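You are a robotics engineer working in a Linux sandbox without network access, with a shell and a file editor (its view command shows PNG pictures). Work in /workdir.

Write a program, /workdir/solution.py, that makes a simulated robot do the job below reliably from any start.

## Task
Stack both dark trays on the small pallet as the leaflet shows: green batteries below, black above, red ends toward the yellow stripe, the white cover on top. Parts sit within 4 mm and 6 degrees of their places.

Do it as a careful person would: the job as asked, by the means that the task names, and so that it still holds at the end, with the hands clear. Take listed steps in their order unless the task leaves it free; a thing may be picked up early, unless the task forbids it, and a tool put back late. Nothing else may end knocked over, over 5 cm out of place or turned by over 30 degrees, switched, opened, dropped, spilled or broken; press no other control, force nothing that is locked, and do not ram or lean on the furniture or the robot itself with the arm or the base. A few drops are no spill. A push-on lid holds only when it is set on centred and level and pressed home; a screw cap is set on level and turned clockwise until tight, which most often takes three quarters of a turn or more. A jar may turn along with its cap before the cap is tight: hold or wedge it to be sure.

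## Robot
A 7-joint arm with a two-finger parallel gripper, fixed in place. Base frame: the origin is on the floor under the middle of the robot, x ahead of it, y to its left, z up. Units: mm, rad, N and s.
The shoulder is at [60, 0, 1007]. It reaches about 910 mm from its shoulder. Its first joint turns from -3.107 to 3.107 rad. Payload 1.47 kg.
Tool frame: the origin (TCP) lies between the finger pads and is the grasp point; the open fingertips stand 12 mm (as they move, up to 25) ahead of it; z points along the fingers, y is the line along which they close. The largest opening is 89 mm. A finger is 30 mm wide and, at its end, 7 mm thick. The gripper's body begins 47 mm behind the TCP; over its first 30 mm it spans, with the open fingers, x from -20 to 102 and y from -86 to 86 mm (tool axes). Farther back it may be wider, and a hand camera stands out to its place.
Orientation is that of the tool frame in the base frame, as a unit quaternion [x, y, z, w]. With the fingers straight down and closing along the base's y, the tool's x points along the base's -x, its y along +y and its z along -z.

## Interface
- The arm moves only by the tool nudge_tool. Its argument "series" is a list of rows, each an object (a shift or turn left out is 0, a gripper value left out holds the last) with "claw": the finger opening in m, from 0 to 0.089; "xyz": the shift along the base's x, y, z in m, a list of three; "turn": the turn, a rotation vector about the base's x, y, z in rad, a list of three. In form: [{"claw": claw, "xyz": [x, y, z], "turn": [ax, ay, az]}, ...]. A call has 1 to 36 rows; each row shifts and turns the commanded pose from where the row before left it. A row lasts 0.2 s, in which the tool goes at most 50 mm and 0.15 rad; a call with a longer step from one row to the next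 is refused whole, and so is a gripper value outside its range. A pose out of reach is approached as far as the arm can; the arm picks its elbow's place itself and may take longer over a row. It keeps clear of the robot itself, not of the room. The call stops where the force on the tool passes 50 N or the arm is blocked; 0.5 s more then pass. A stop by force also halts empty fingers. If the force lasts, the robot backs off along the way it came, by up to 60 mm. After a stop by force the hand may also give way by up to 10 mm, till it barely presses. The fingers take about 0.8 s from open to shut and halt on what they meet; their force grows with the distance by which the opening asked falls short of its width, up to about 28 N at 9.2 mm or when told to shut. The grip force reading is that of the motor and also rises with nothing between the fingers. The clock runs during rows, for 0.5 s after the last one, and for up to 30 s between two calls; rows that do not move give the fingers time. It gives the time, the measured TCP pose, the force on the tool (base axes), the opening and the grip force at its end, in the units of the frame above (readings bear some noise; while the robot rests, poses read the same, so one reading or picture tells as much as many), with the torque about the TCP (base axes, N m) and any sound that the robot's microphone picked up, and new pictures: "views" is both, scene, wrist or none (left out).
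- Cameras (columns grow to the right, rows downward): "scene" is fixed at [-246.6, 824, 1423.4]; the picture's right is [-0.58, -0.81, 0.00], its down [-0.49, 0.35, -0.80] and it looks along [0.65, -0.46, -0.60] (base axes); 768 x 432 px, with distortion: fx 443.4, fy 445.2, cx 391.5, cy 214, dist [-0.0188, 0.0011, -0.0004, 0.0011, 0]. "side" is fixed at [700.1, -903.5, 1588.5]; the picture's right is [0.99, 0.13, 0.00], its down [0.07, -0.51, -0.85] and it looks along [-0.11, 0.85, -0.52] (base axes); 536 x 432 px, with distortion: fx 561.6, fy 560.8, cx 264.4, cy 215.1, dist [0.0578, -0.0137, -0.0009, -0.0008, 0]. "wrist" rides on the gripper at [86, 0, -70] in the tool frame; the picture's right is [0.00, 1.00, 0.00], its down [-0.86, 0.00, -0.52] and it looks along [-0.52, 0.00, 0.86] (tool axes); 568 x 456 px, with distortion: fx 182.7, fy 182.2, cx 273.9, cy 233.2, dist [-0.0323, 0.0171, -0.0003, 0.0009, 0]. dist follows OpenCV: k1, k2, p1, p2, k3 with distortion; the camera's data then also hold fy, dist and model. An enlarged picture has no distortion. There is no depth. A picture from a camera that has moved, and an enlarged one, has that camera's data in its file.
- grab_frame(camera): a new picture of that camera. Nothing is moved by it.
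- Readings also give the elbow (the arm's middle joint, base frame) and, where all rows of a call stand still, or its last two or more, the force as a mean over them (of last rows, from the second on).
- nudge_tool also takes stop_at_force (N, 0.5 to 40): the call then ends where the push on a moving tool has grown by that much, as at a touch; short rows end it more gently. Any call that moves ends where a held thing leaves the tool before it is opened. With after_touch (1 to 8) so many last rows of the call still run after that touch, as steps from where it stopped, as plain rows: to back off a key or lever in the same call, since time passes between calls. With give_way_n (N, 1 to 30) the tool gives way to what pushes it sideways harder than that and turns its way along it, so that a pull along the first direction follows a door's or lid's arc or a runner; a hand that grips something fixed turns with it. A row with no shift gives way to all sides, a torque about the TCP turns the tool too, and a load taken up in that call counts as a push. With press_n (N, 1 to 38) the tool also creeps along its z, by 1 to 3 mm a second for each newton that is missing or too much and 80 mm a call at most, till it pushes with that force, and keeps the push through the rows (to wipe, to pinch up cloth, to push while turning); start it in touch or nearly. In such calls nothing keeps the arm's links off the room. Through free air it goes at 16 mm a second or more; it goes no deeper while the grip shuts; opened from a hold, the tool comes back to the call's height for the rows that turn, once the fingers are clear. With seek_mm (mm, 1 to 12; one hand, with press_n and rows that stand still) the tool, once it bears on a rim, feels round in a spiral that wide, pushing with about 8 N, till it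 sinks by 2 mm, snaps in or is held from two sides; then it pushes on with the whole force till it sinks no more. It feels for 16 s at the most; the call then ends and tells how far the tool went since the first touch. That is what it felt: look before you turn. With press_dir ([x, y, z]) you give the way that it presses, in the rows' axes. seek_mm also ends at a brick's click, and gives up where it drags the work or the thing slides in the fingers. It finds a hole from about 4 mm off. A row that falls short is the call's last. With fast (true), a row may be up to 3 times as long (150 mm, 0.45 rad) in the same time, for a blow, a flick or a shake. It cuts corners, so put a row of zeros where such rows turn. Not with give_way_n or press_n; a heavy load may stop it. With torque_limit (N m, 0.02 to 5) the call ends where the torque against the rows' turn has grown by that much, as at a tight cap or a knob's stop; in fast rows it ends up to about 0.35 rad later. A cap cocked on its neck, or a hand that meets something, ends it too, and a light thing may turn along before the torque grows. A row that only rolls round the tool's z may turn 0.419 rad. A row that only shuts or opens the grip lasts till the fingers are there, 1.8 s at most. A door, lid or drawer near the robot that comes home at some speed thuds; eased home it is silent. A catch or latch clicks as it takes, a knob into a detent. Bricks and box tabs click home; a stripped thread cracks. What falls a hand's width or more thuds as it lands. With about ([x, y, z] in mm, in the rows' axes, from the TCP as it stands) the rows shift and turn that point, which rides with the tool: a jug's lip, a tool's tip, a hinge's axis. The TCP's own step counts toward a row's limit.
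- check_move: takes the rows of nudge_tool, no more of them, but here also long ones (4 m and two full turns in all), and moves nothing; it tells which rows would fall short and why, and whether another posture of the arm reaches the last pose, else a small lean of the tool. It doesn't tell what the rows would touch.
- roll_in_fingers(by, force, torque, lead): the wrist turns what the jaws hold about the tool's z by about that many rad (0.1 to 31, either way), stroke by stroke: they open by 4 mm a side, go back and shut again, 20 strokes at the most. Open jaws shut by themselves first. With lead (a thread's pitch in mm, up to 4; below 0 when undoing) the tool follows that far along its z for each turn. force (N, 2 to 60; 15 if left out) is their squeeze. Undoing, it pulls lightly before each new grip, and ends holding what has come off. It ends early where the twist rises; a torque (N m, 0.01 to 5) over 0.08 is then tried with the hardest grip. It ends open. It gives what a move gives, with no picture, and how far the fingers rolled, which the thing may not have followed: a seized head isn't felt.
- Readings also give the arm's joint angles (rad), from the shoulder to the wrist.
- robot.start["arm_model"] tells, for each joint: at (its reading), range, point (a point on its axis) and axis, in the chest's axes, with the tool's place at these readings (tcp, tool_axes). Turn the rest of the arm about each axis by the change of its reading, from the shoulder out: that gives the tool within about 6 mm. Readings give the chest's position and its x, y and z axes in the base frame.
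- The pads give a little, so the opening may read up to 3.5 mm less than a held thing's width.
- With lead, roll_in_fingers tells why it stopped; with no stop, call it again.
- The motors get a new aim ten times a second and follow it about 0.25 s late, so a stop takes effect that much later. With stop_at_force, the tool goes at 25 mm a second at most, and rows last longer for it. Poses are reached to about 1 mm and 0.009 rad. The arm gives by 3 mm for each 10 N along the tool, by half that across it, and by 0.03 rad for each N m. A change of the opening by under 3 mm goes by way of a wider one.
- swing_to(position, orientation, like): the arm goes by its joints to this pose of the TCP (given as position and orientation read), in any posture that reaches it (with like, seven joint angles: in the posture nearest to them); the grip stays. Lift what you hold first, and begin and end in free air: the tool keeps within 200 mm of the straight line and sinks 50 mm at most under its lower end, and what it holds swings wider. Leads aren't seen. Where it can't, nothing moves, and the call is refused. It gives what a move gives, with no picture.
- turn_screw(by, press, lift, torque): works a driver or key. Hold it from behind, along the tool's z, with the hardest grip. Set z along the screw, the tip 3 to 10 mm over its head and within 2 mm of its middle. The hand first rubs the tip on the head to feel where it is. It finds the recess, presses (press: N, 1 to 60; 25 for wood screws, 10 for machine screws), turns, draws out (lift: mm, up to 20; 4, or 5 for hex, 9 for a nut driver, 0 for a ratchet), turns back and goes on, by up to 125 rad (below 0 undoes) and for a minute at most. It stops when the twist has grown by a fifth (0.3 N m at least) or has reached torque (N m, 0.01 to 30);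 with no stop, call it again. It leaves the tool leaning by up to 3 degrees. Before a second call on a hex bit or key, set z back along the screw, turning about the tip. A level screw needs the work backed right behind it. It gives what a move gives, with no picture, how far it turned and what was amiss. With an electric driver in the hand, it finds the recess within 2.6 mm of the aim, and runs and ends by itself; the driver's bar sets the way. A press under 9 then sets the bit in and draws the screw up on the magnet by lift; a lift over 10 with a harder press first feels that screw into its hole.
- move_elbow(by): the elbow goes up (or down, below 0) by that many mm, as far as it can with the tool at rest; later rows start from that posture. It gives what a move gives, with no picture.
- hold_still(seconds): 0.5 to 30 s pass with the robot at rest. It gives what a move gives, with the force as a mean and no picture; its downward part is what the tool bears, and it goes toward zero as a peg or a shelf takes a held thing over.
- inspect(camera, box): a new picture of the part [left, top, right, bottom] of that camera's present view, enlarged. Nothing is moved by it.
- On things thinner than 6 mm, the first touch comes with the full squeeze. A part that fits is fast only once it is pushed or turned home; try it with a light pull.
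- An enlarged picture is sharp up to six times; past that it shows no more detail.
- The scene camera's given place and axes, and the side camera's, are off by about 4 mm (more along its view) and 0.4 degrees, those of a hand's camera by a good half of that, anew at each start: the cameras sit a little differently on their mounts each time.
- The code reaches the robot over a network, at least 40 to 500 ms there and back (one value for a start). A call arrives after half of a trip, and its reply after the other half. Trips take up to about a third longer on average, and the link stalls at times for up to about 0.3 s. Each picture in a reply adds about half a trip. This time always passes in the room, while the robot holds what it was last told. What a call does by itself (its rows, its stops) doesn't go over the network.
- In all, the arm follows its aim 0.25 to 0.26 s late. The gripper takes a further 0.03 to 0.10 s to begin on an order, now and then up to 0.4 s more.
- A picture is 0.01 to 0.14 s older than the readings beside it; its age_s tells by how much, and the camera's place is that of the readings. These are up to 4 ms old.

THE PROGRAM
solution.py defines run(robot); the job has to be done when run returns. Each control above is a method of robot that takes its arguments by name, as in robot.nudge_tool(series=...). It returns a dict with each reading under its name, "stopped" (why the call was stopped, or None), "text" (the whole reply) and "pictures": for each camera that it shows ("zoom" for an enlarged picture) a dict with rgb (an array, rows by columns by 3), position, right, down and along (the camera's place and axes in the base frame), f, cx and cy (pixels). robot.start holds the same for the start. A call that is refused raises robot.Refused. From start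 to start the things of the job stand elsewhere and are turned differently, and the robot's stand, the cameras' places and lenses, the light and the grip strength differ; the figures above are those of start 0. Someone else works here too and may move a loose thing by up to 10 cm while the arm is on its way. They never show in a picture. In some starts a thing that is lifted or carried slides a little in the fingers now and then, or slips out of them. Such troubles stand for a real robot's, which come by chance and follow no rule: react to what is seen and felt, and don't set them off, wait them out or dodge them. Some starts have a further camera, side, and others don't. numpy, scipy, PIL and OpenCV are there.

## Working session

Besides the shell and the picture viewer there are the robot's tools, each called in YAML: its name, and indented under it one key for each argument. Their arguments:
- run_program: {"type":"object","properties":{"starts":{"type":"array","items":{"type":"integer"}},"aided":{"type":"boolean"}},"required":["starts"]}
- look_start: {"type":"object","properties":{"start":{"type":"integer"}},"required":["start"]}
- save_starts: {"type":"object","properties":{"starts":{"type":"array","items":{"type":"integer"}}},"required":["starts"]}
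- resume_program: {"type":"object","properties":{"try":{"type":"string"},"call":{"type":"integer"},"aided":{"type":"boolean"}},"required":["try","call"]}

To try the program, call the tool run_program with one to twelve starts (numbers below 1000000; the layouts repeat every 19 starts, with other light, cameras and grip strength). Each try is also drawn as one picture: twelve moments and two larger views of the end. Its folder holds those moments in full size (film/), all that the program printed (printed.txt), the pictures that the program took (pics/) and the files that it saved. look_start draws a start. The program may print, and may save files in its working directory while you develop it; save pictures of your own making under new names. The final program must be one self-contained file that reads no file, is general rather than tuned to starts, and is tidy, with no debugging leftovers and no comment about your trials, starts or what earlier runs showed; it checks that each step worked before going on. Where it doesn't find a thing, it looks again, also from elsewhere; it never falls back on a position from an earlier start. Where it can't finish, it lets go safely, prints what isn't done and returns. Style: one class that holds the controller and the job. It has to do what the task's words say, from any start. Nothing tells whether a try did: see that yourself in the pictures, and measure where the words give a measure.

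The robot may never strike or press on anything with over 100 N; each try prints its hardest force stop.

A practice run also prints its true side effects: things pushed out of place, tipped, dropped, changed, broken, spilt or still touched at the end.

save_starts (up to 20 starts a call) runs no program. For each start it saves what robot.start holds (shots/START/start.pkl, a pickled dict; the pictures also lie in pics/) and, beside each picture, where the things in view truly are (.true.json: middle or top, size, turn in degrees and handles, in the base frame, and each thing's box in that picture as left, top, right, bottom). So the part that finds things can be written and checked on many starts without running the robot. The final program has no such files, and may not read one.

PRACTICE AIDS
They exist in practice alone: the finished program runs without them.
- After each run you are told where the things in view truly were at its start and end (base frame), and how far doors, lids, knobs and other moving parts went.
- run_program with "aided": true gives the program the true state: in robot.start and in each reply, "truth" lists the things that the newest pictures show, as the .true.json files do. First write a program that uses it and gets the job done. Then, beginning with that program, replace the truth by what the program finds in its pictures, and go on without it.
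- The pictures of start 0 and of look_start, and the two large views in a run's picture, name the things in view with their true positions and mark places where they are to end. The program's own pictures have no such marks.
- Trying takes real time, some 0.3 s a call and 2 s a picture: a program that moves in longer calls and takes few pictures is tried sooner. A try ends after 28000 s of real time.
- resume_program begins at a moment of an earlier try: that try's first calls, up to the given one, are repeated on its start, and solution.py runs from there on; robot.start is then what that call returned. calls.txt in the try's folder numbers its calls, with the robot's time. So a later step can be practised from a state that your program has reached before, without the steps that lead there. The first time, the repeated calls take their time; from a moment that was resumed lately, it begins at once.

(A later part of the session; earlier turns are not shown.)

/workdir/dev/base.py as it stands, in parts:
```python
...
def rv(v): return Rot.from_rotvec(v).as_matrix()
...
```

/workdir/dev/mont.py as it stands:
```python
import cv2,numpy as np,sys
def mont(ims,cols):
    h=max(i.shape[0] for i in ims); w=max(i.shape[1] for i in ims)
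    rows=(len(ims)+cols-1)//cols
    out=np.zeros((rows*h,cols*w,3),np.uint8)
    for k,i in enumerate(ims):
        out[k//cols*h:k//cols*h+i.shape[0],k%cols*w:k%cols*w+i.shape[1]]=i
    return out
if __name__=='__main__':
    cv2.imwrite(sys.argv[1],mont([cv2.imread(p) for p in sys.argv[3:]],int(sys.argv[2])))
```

run_program:
  starts: [17]
  aided: true

```text
start 17: the program ran to its end; ended at 56 s after 52 calls; force stops 0; side effects: none; picture: runs/003_start17/film.png
truly, at the start (base frame, mm): dark pocket tray middle [709.0, 373.0, 780.0], turned 106.0 degrees; slim green battery middle [376.0, 340.0, 769.0], turned -121.0 degrees; slim green battery middle [333.0, 250.0, 769.0], turned 15.0 degrees; slim green battery middle [299.0, 484.0, 769.0], turned 135.0 degrees; slim green battery middle [434.0, 463.0, 769.0], turned 132.0 degrees; dark pocket tray middle [553.0, -273.0, 780.0], turned -87.0 degrees; slim black battery middle [397.0, -171.0, 769.0], turned 11.0 degrees; slim black battery middle [252.0, -222.0, 769.0], turned 82.0 degrees; slim black battery middle [505.0, -450.0, 769.0], turned 93.0 degrees; slim black battery middle [385.0, -404.0, 769.0], turned 112.0 degrees; stack cover middle [341.0, 40.0, 759.0], turned -85.0 degrees; small pallet middle [525.0, 50.0, 763.0], turned -90.0 degrees; leaflet middle [780.0, -29.0, 873.0], turned -84.0 degrees
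truly, at the end (base frame, mm): dark pocket tray middle [709.0, 373.0, 780.0], turned 106.0 degrees; slim green battery middle [376.0, 340.0, 769.0], turned -121.0 degrees; slim green battery middle [333.0, 250.0, 769.0], turned 15.0 degrees; slim green battery middle [299.0, 484.0, 769.0], turned 135.0 degrees; slim green battery middle [434.0, 463.0, 769.0], turned 132.0 degrees; dark pocket tray middle [553.0, -273.0, 780.0], turned -87.0 degrees; slim black battery middle [397.0, -171.0, 769.0], turned 11.0 degrees; slim black battery middle [252.0, -222.0, 769.0], turned 82.0 degrees; slim black battery middle [505.0, -450.0, 769.0], turned 93.0 degrees; slim black battery middle [385.0, -404.0, 769.0], turned 112.0 degrees; stack cover middle [341.0, 40.0, 759.0], turned -85.0 degrees; calculator middle [830.0, -430.0, 750.0], turned -98.0 degrees
want [ 467.6 -273.5 1009.4] [467.5, -273.5, 1009.6] [1.0, -0.003, 0.002, 0.001] [-0.288, 0.045, -0.309, 1.868, 0.016, 1.227, -0.599] [0.3, 0.0, -0.3] 3.2
clock: 3.2
position: [467.5, -273.5, 1009.6]
orientation: [1.0, -0.003, 0.002, 0.001]
wrist_force: [0.3, 0.0, -0.3]
torque: [0.05, -0.03, 0.0]
width: 88.6
grasp_force: 0.0
joint angles: [-0.288, 0.045, -0.309, 1.868, 0.016, 1.227, -0.599]
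elbow: [118.4, -32.8, 1297.9]
chest position: [0.1, 0.1, 1007.0]
chest axes: [[1.0, -0.0001, 0.0], [0.0001, 1.0, 0.0], [0.0, 0.0, 1.0]]
want [ 577.6 -273.5  949.4] [576.3, -272.8, 948.8] [1.0, 0.003, -0.002, -0.002] [-0.276, 0.414, -0.26, 1.562, 0.113, 1.185, -0.564] [1.3, -0.1, 0.2] 7.8
want [ 552.5 -337.6  949.4] [552.3, -337.1, 949.0] [-0.706, 0.708, 0.001, 0.001] [-0.079, 0.539, -0.691, 1.487, 0.354, 1.243, 0.759] [-0.2, 0.2, 0.5] 12.8
want [ 553.5 -208.4  949.4] [553.6, -208.8, 949.6] [0.707, 0.707, 0.002, -0.001] [-0.475, 0.234, 0.08, 1.799, -0.016, 1.11, -1.96] [0.5, 0.3, -0.3] 18.8
want [ 439.6   49.5 1009.4] [439.3, 49.3, 1008.5] [1.0, 0.0, 0.001, 0.001] [-1.044, -0.621, 0.944, 2.217, 0.504, 1.351, -0.319] [0.5, 0.3, 1.0] 21.9
want [525.5 114.6 949.4] [525.3, 115.1, 948.2] [0.706, 0.708, -0.001, 0.0] [-0.154, 0.056, 0.403, 2.035, -0.028, 1.058, -1.311] [-1.1, 0.1, 0.4] 25.9
want [524.5 -14.6 949.4] [524.3, -14.3, 949.1] [0.708, -0.707, -0.001, -0.001] [-0.225, 0.002, 0.194, 2.091, 0.002, 1.047, 1.538] [-0.4, -0.2, -0.3] 31.9
want [255.6  39.5 949.4] [255.3, 39.8, 949.3] [1.0, 0.001, 0.0, -0.002] [0.459, -1.073, -0.209, 2.847, -0.185, 1.361, 0.394] [-0.7, 0.6, -0.1] 34.5
want [405.6  39.5 949.4] [407.2, 40.4, 947.3] [1.0, -0.001, -0.002, 0.001] [0.511, -0.412, -0.363, 2.475, -0.166, 1.063, 0.26] [0.5, 0.4, -0.2] 36.5
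want [340.5 -24.6 949.4] [339.9, -24.7, 949.2] [-0.705, 0.709, 0.0, 0.001] [-0.445, -0.696, 0.314, 2.663, 0.22, 1.157, 1.286] [0.4, 0.0, -0.7] 38.9
want [ 419.6 -450.5  909.4] [419.5, -450.5, 908.8] [1.0, -0.001, 0.0, -0.002] [-1.457, 0.499, 0.682, 1.662, -0.34, 1.107, -0.677] [0.5, 1.0, 0.0] 42.4
want [ 519.6 -450.5  889.4] [520.8, -450.2, 890.9] [1.0, 0.001, 0.0, 0.003] [-1.169, 0.752, 0.602, 1.302, -0.431, 1.211, -0.548] [0.3, -0.5, 0.5] 44.9
want [ 504.5 -464.6  889.4] [504.9, -464.4, 889.9] [-0.707, 0.707, -0.001, -0.001] [-0.476, 0.723, -0.489, 1.312, 0.339, 1.189, 0.585] [0.2, 0.3, 0.1] 48.3
88.6 0.0
60.0 0.1
34.9 0.0
20.0 0.0
0.0 22.8
```

```bash
cd /workdir; R=runs/003_start17; cat $R/calls.txt | tr '\n' ';'; ls $R/pics/*.png | xargs -n1 basename | tr '\n' ' '; L=($(ls $R/pics/*.png)); python3 dev/mont.py v/a.png 3 ${L[@]:3:9};  python3 dev/mont.py v/b.png 3 ${L[@]:12:9}; python3 dev/mont.py v/c.png 3 ${L[@]:21:9}; python3 dev/mont.py v/d.png 3 ${L[@]:30:12}
```

```text
1 3.2 s swing_to;2 3.5 s inspect;3 3.9 s inspect;4 4.3 s inspect;5 4.6 s inspect;6 5.0 s inspect;7 5.3 s grab_frame;8 7.8 s nudge_tool;9 8.0 s inspect;10 8.4 s inspect;11 8.8 s inspect;12 9.2 s inspect;13 9.5 s inspect;14 12.8 s swing_to;15 13.1 s inspect;16 13.5 s inspect;17 13.9 s inspect;18 14.3 s inspect;19 14.7 s inspect;20 18.8 s swing_to;21 19.0 s inspect;22 21.9 s swing_to;23 22.2 s inspect;24 22.6 s inspect;25 23.0 s inspect;26 23.3 s inspect;27 23.7 s inspect;28 25.9 s swing_to;29 26.1 s inspect;30 26.5 s inspect;31 26.9 s inspect;32 27.2 s inspect;33 27.7 s inspect;34 31.9 s swing_to;35 32.2 s inspect;36 34.5 s swing_to;37 34.8 s inspect;38 36.5 s nudge_tool;39 36.7 s inspect;40 38.9 s swing_to;41 39.1 s inspect;42 42.4 s swing_to;43 42.7 s inspect;44 44.9 s nudge_tool;45 45.2 s inspect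;46 48.3 s swing_to;47 48.5 s inspect;48 49.6 s nudge_tool;49 51.1 s nudge_tool;50 52.6 s nudge_tool;51 54.0 s nudge_tool;52 55.4 s nudge_tool;000_scene.png 000_side.png 000_wrist.png 002_zoom.png 003_zoom.png 004_zoom.png 005_zoom.png 006_zoom.png 007_wrist.png 010_zoom.png 011_zoom.png 012_zoom.png 013_zoom.png 014_zoom.png 017_zoom.png 018_zoom.png 019_zoom.png 020_zoom.png 021_zoom.png 024_zoom.png 026_zoom.png 027_zoom.png 028_zoom.png 029_zoom.png 030_zoom.png 033_zoom.png 034_zoom.png 035_zoom.png 036_zoom.png 037_zoom.png 040_zoom.png 042_zoom.png 044_zoom.png 047_zoom.png 049_zoom.png 052_zoom.png 054_zoom.png 055_wrist.png 056_wrist.png 058_wrist.png 059_wrist.png 060_wrist.png 
```

View /workdir/v/a.png

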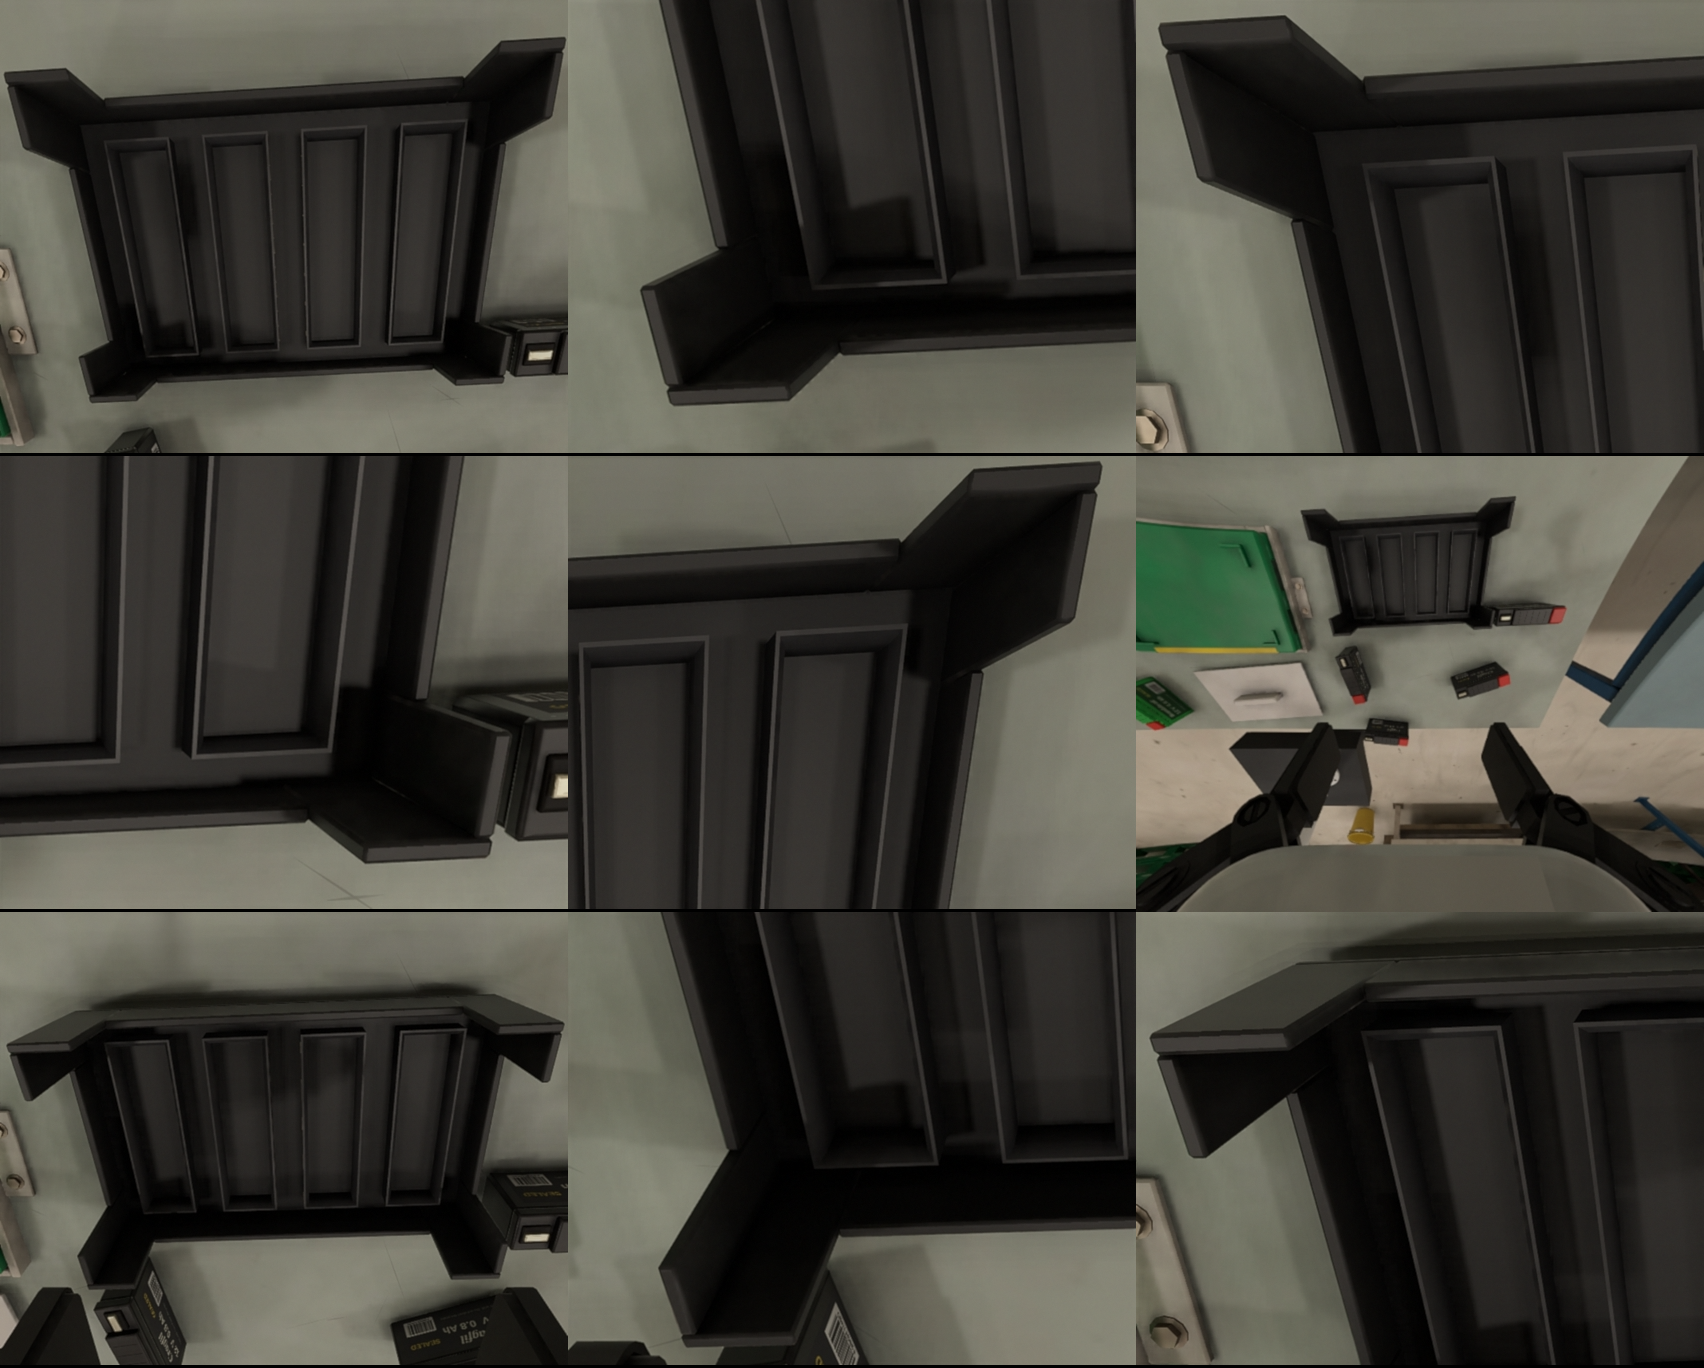

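View /workdir/v/b.png

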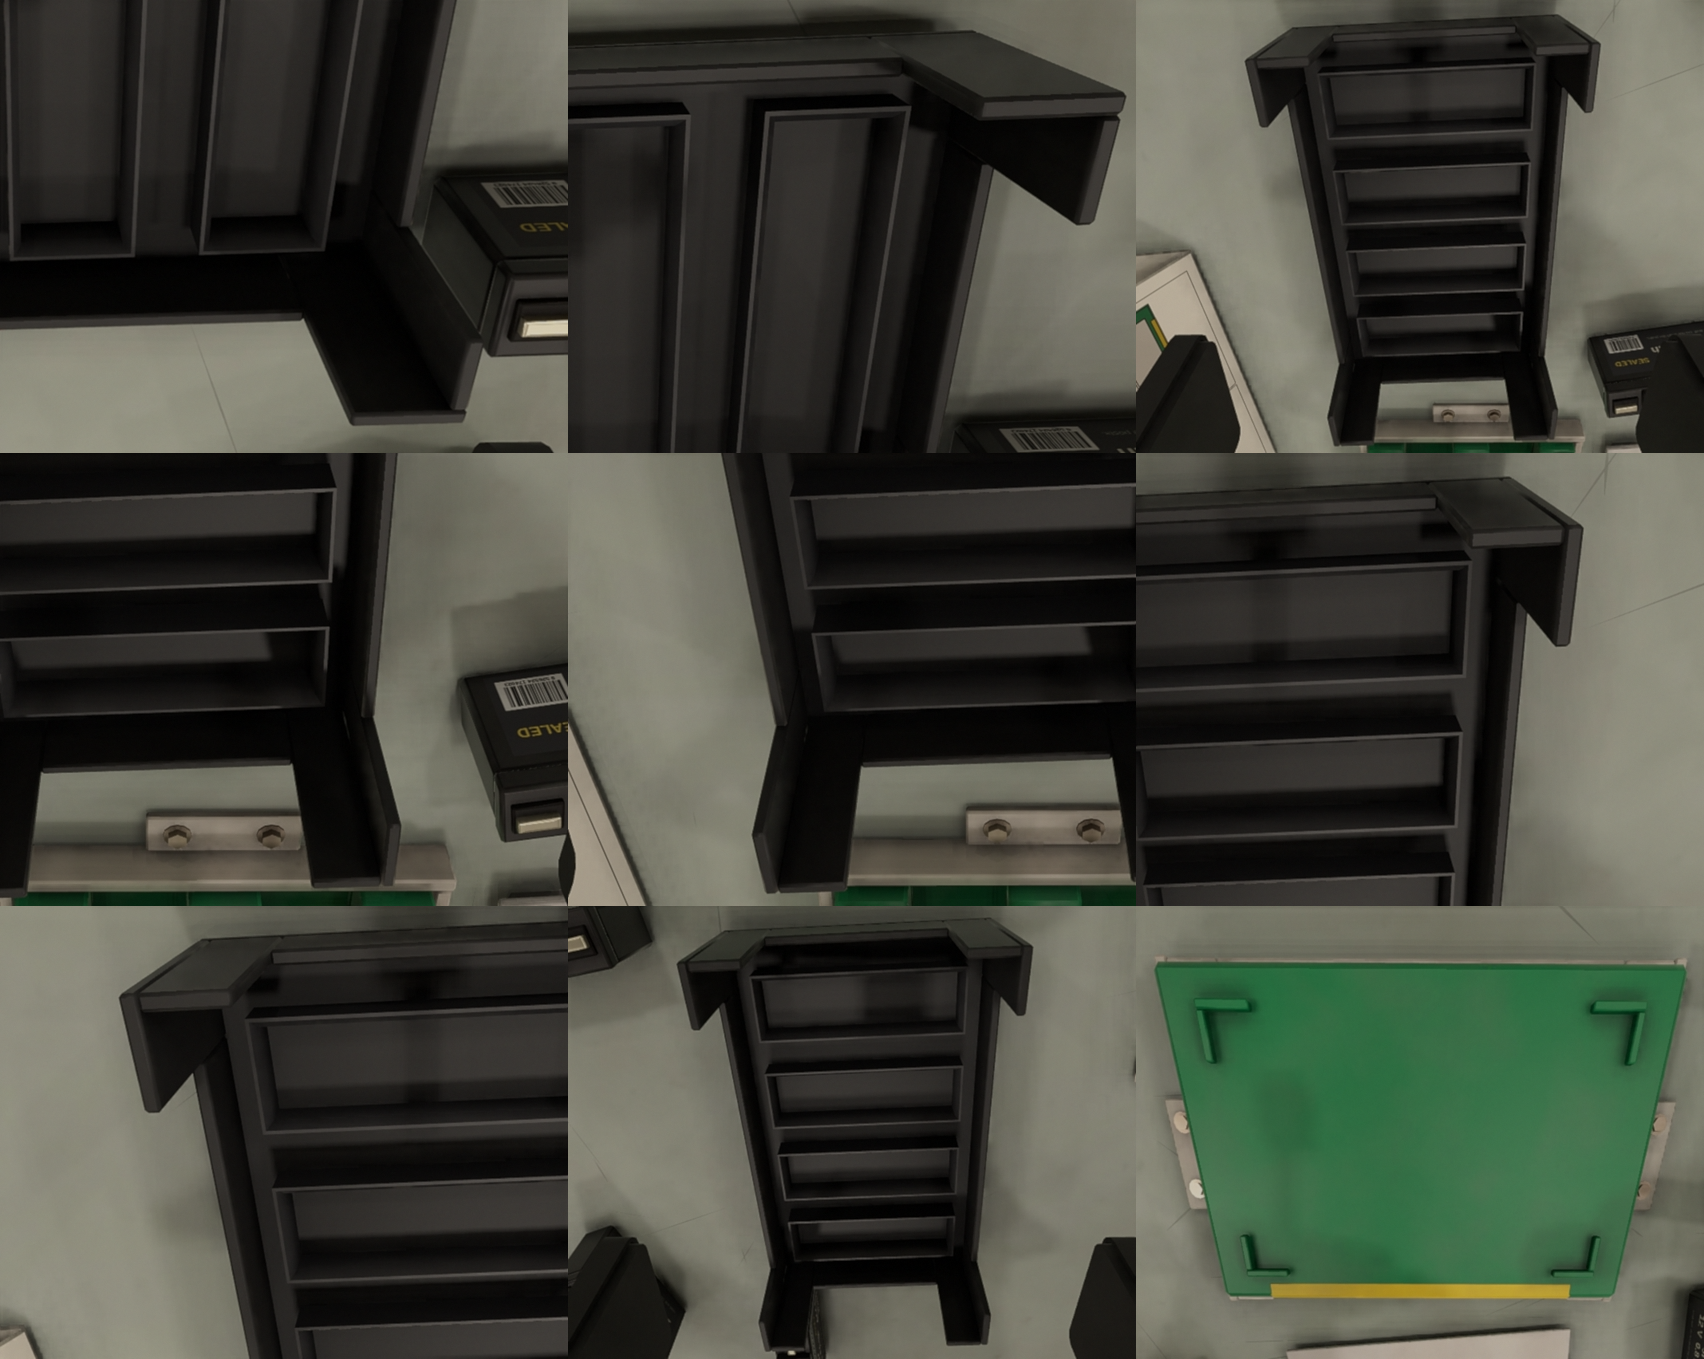

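View /workdir/v/c.png

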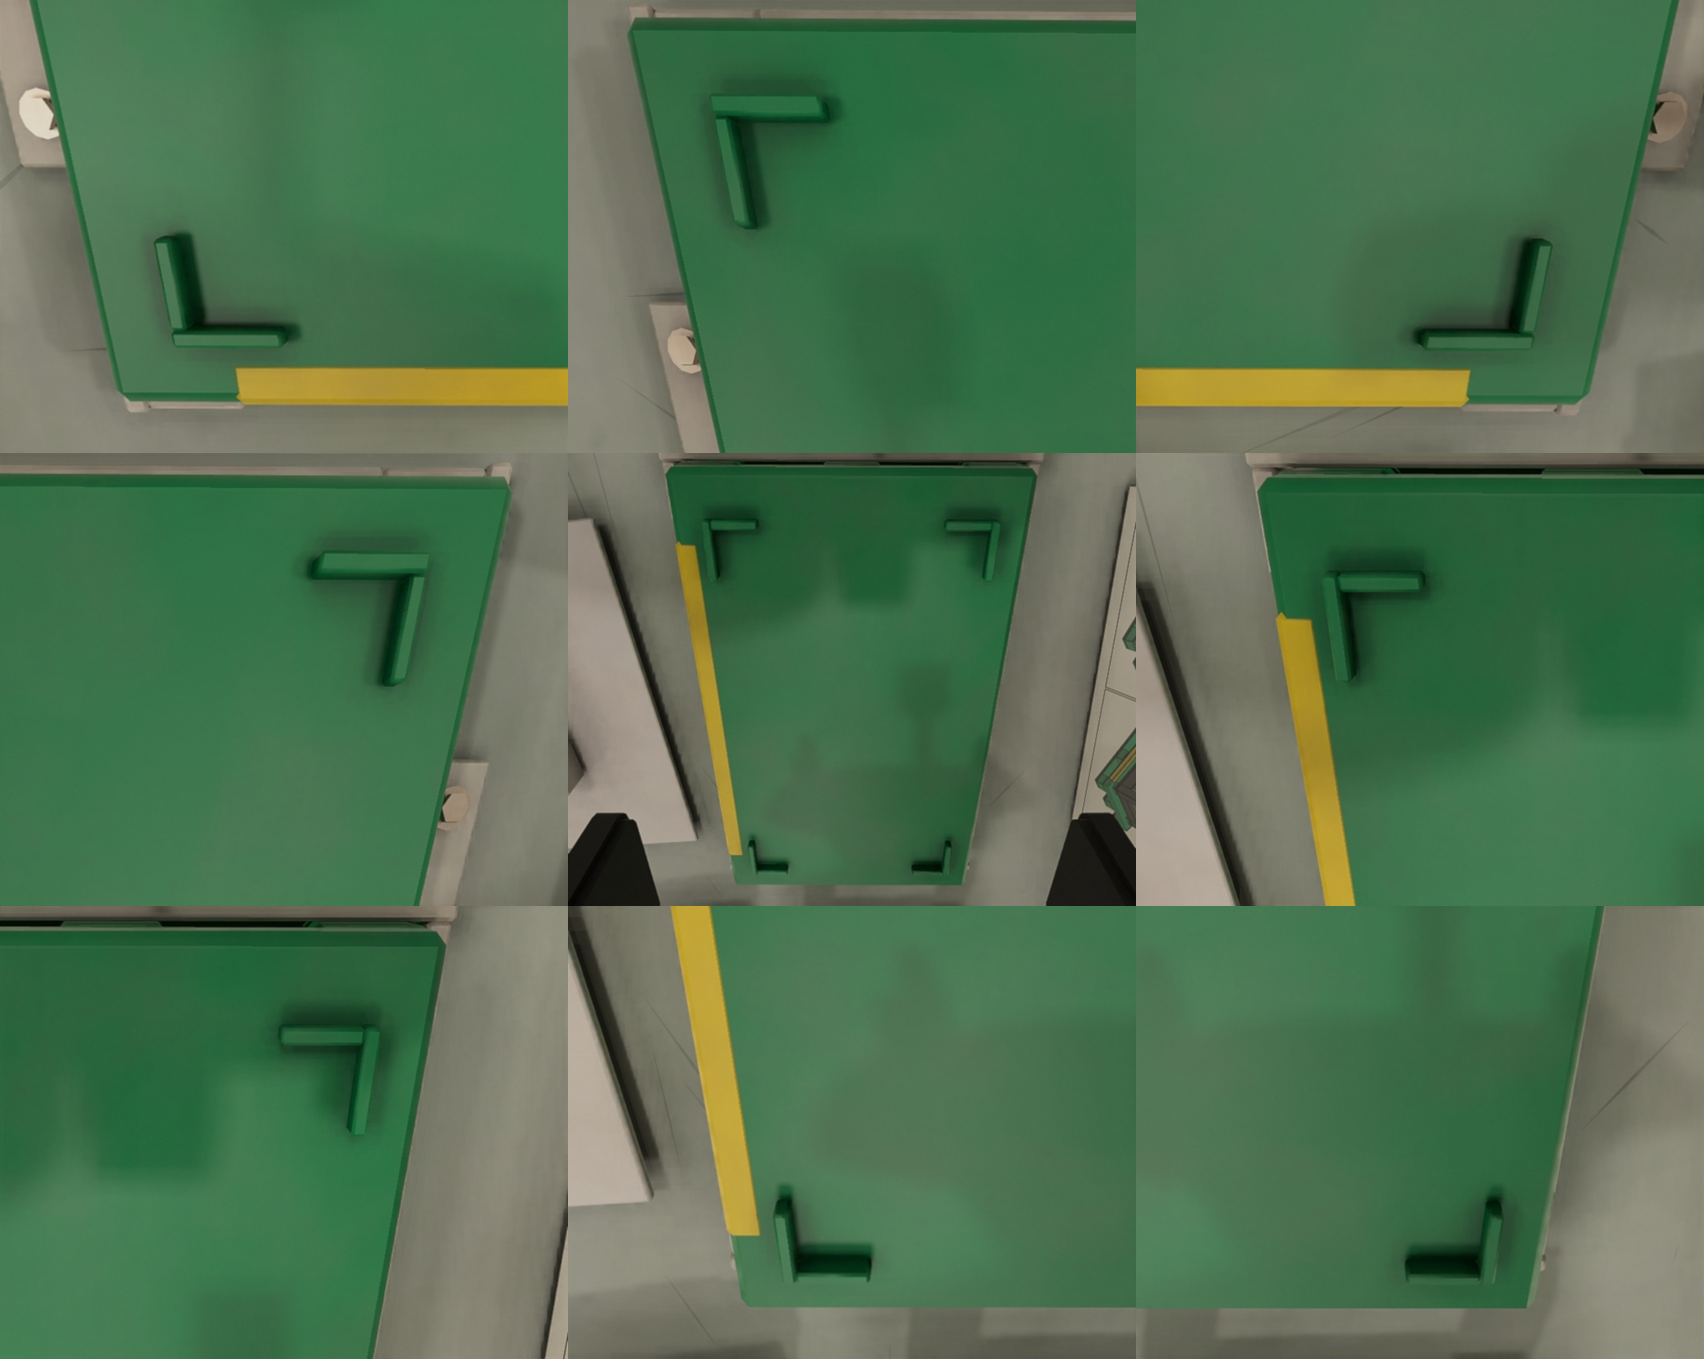

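View /workdir/v/d.png

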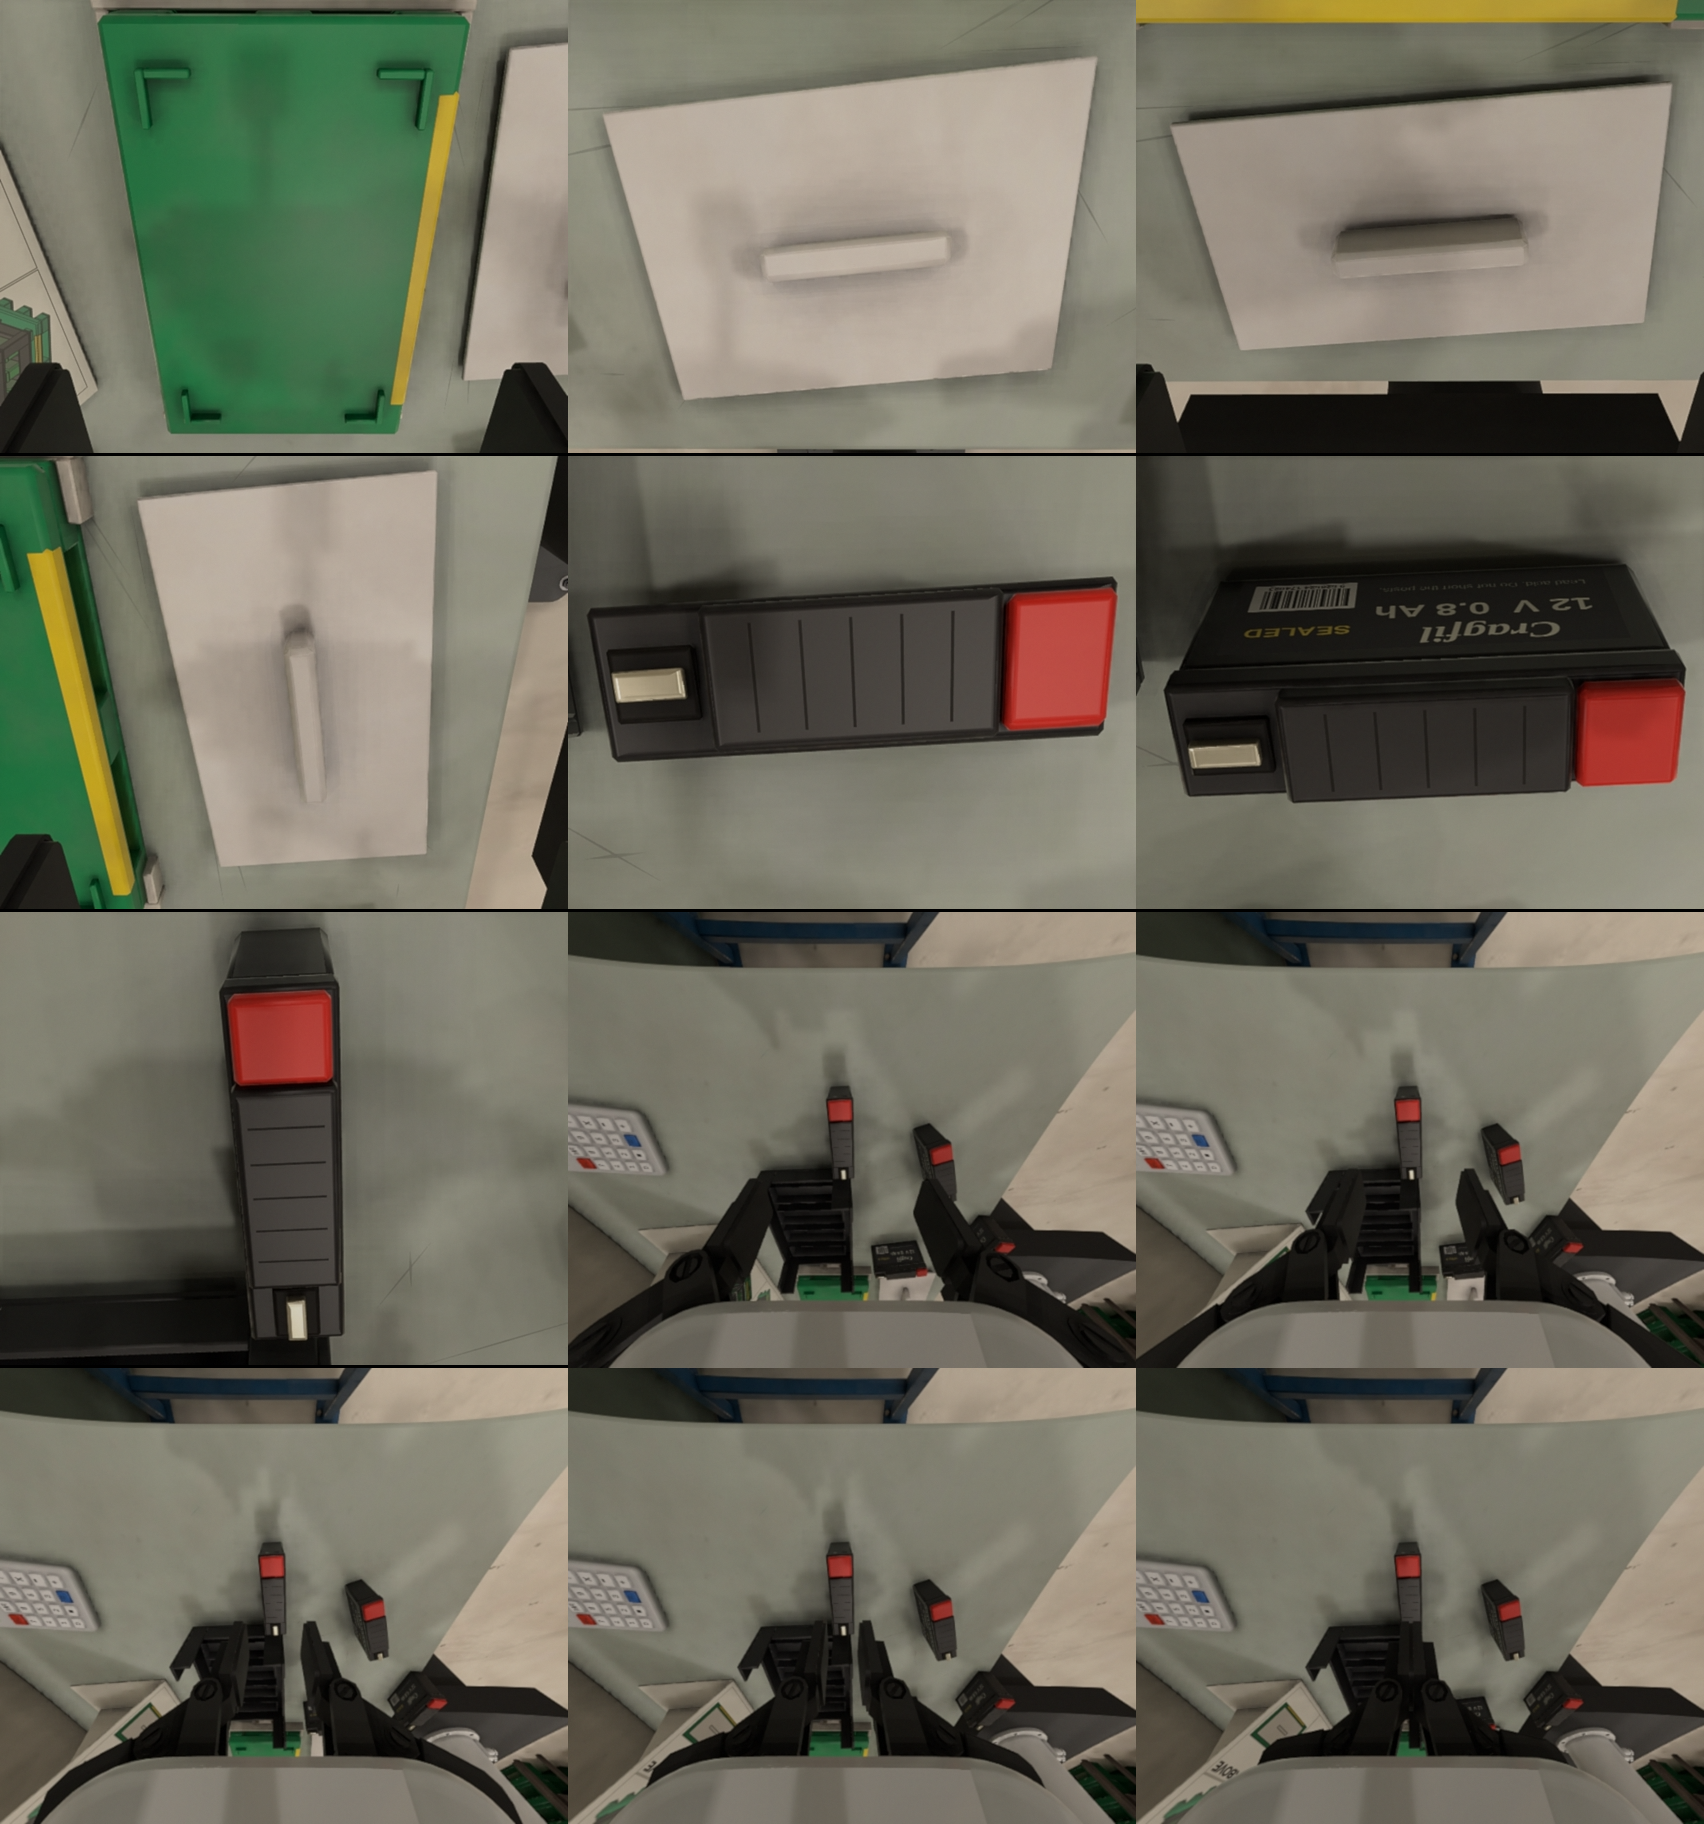

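```bash
cd /workdir; cat > dev/tri.py <<'E'
import json,cv2,numpy as np,glob
from base import *
def load(run,n):
    p=glob.glob(f'{run}/pics/{n:03d}_*.png')[0]
    c={k:(np.array(v) if isinstance(v,list) else v) for k,v in json.load(open(p[:-3]+'json')).items()}
    c['rgb']=cv2.imread(p)[:,:,::-1].copy(); return c
def ray(c,uv):
    if 'dist' in c:
        K=np.array([[c['f'],0,c['cx']],[0,c['fy'],c['cy']],[0,0,1]]); x,y=cv2.undistortPoints(np.array([[uv]],float),K,c['dist']).ravel()
    else: x,y=(uv[0]-c['cx'])/c['f'],(uv[1]-c['cy'])/c['f']
    d=c['along']+x*c['right']+y*c['down']; return d/np.linalg.norm(d)
def tri(obs):
    A=np.zeros((3,3));b=np.zeros(3)
    for c,uv in obs:
        d=ray(c,uv);M=np.eye(3)-np.outer(d,d);A+=M;b+=M@c['position']
    X=np.linalg.solve(A,b); return X,max(np.linalg.norm(np.cross(X-c['position'],ray(c,uv))) for c,uv in obs)
E
cat > dev/m1.py <<'E'
from tri import *
np.set_printoptions(precision=1,suppress=True)
L=lambda n:load('runs/003_start17',n)
def T(name,c,yaw,*o):
    X,e=tri([(L(n),(u,v)) for n,u,v in o]); print(name,rv([0,0,-np.radians(yaw)])@(X-c),round(e,2))
c=np.array([553,-273,740]);y=-87
T('post out a',c,y,(2,5,73),(10,8,134))
T('post out b',c,y,(2,565,39),(10,563,112))
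T('post out c',c,y,(2,91,401),(10,88,376))
T('post out d',c,y,(2,503,382),(10,499,365))
T('post a long leg end',c,y,(4,150,16),(12,144,121))
T('post a short leg end',c,y,(4,63,177),(12,56,245))
T('pocket1 a',c,y,(4,227,165),(12,228,121))
T('pocket1 b',c,y,(4,360,157),(12,368,114))
T('pocket2 a',c,y,(4,428,153),(12,439,111))
T('pocket1 c',c,y,(3,245,288),(11,247,256))
T('pocket1 d',c,y,(3,378,283),(11,370,252))
T('pocket2 c',c,y,(3,449,279),(11,435,250))
T('longwall top',c,y,(4,229,79),(12,231,71))
T('longwall top far',c,y,(3,274,353),(11,272,323))
T('shortwall top',c,y,(4,158,222),(12,153,184))
T('pocket floor',c,y,(3,262,272),(11,262,222))
c=np.array([525,50,740]);y=-90
T('cleat',c,y,(27,176,345),(35,189,121))
T('cleat',c,y,(27,156,241),(35,287,121))
T('stripe',c,y,(27,237,368),(35,175,167))
T('cleat',c,y,(30,428,103),(38-1,365,373))
T('stripe',c,y,(29,334,370),(36,191,329))
c=np.array([341,40,740]);y=-85
T('cover',c,y,(42,36,114),(44,37,126))
T('cover',c,y,(42,528,58),(44,535,85))
T('cover',c,y,(42,116,399),(44,105,349))
T('cover',c,y,(42,483,369),(44,508,322))
T('handle',c,y,(42,195,256),(44,197,260))
T('handle',c,y,(42,380,258),(44,387,262))
c=np.array([505,-450,740]);y=93
T('red',c,y,(49,448,143),(52,447,231),(54,327,170))
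T('red',c,y,(49,544,137),(52,545,229),(54,327,87))
T('red',c,y,(49,442,266),(52,446,326),(54,238,172))
T('red',c,y,(49,528,263),(52,534,322),(54,235,89))
T('tab',c,y,(49,47,220),(52,55,292),(54,303,426))
T('tab',c,y,(49,116,240),(52,123,309),(54,288,390))
T('lid',c,y,(49,22,154),(52,31,228),(54,342,422))
T('lid',c,y,(49,48,303),(52,52,338))
T('ridge',c,y,(49,137,157),(52,145,246),(54,336,373))
E
cd dev; ln -s ../runs runs; ln -s ../shots shots; ln -s ../v v; python3 m1.py
```

```text
post out a [-106.5   68.8   87. ] 0.1
post out b [110.7  67.1  86. ] 0.18
post out c [-108.7  -58.9   85. ] 0.25
post out d [110.2 -61.1  84.8] 0.06
post a long leg end [-82.5  68.9  87.6] 0.28
post a short leg end [-107.2   46.4   86.5] 0.18
pocket1 a [-89.1  56.3  32. ] 0.3
pocket1 b [-56.2  56.2  31.3] 0.22
pocket2 a [-39.4  56.1  31.3] 0.1
pocket1 c [-90.  -46.7  31.5] 0.02
pocket1 d [-57.8 -47.4  30.6] 0.08
pocket2 c [-40.5 -47.4  30.9] 0.02
longwall top [-81.4  69.3  43.6] 0.25
longwall top far [-82.7 -59.6  44. ] 0.14
shortwall top [-106.3   44.9   41.1] 0.12
pocket floor [-89.5 -45.5  16.3] 0.05
cleat [-104.7  -16.7  106.3] 36.2
cleat [-105.1    0.8  110.3] 35.8
stripe [-95.  -19.9 104.4] 37.77
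cleat [113.   70.   43.9] 0.13
stripe [100.8 -69.8  39.5] 1.72
cover [-106.6   68.7   16.7] 0.4
cover [110.8  67.7  16.8] 0.14
cover [-108.2  -60.    15.1] 0.26
cover [111.7 -61.4  14.8] 0.0
handle [-41.8   8.1  40.6] 0.21
handle [44.3 -0.2 41.7] 0.59
red [-30.9  -4.1  52.6] 14.11
red [-49.3  -3.7  52.1] 14.2
red [-31.3  -0.9  68.1] 8.92
red [-47.7  -0.1  66.2] 9.15
tab [43.4 -2.4 56.8] 3.49
tab [29.7 -1.5 60.4] 1.14
lid [49.6 -4.8 45.8] 16.92
lid [46.   8.2 56.1] 0.03
ridge [26.6 -4.2 52.7] 14.77
```

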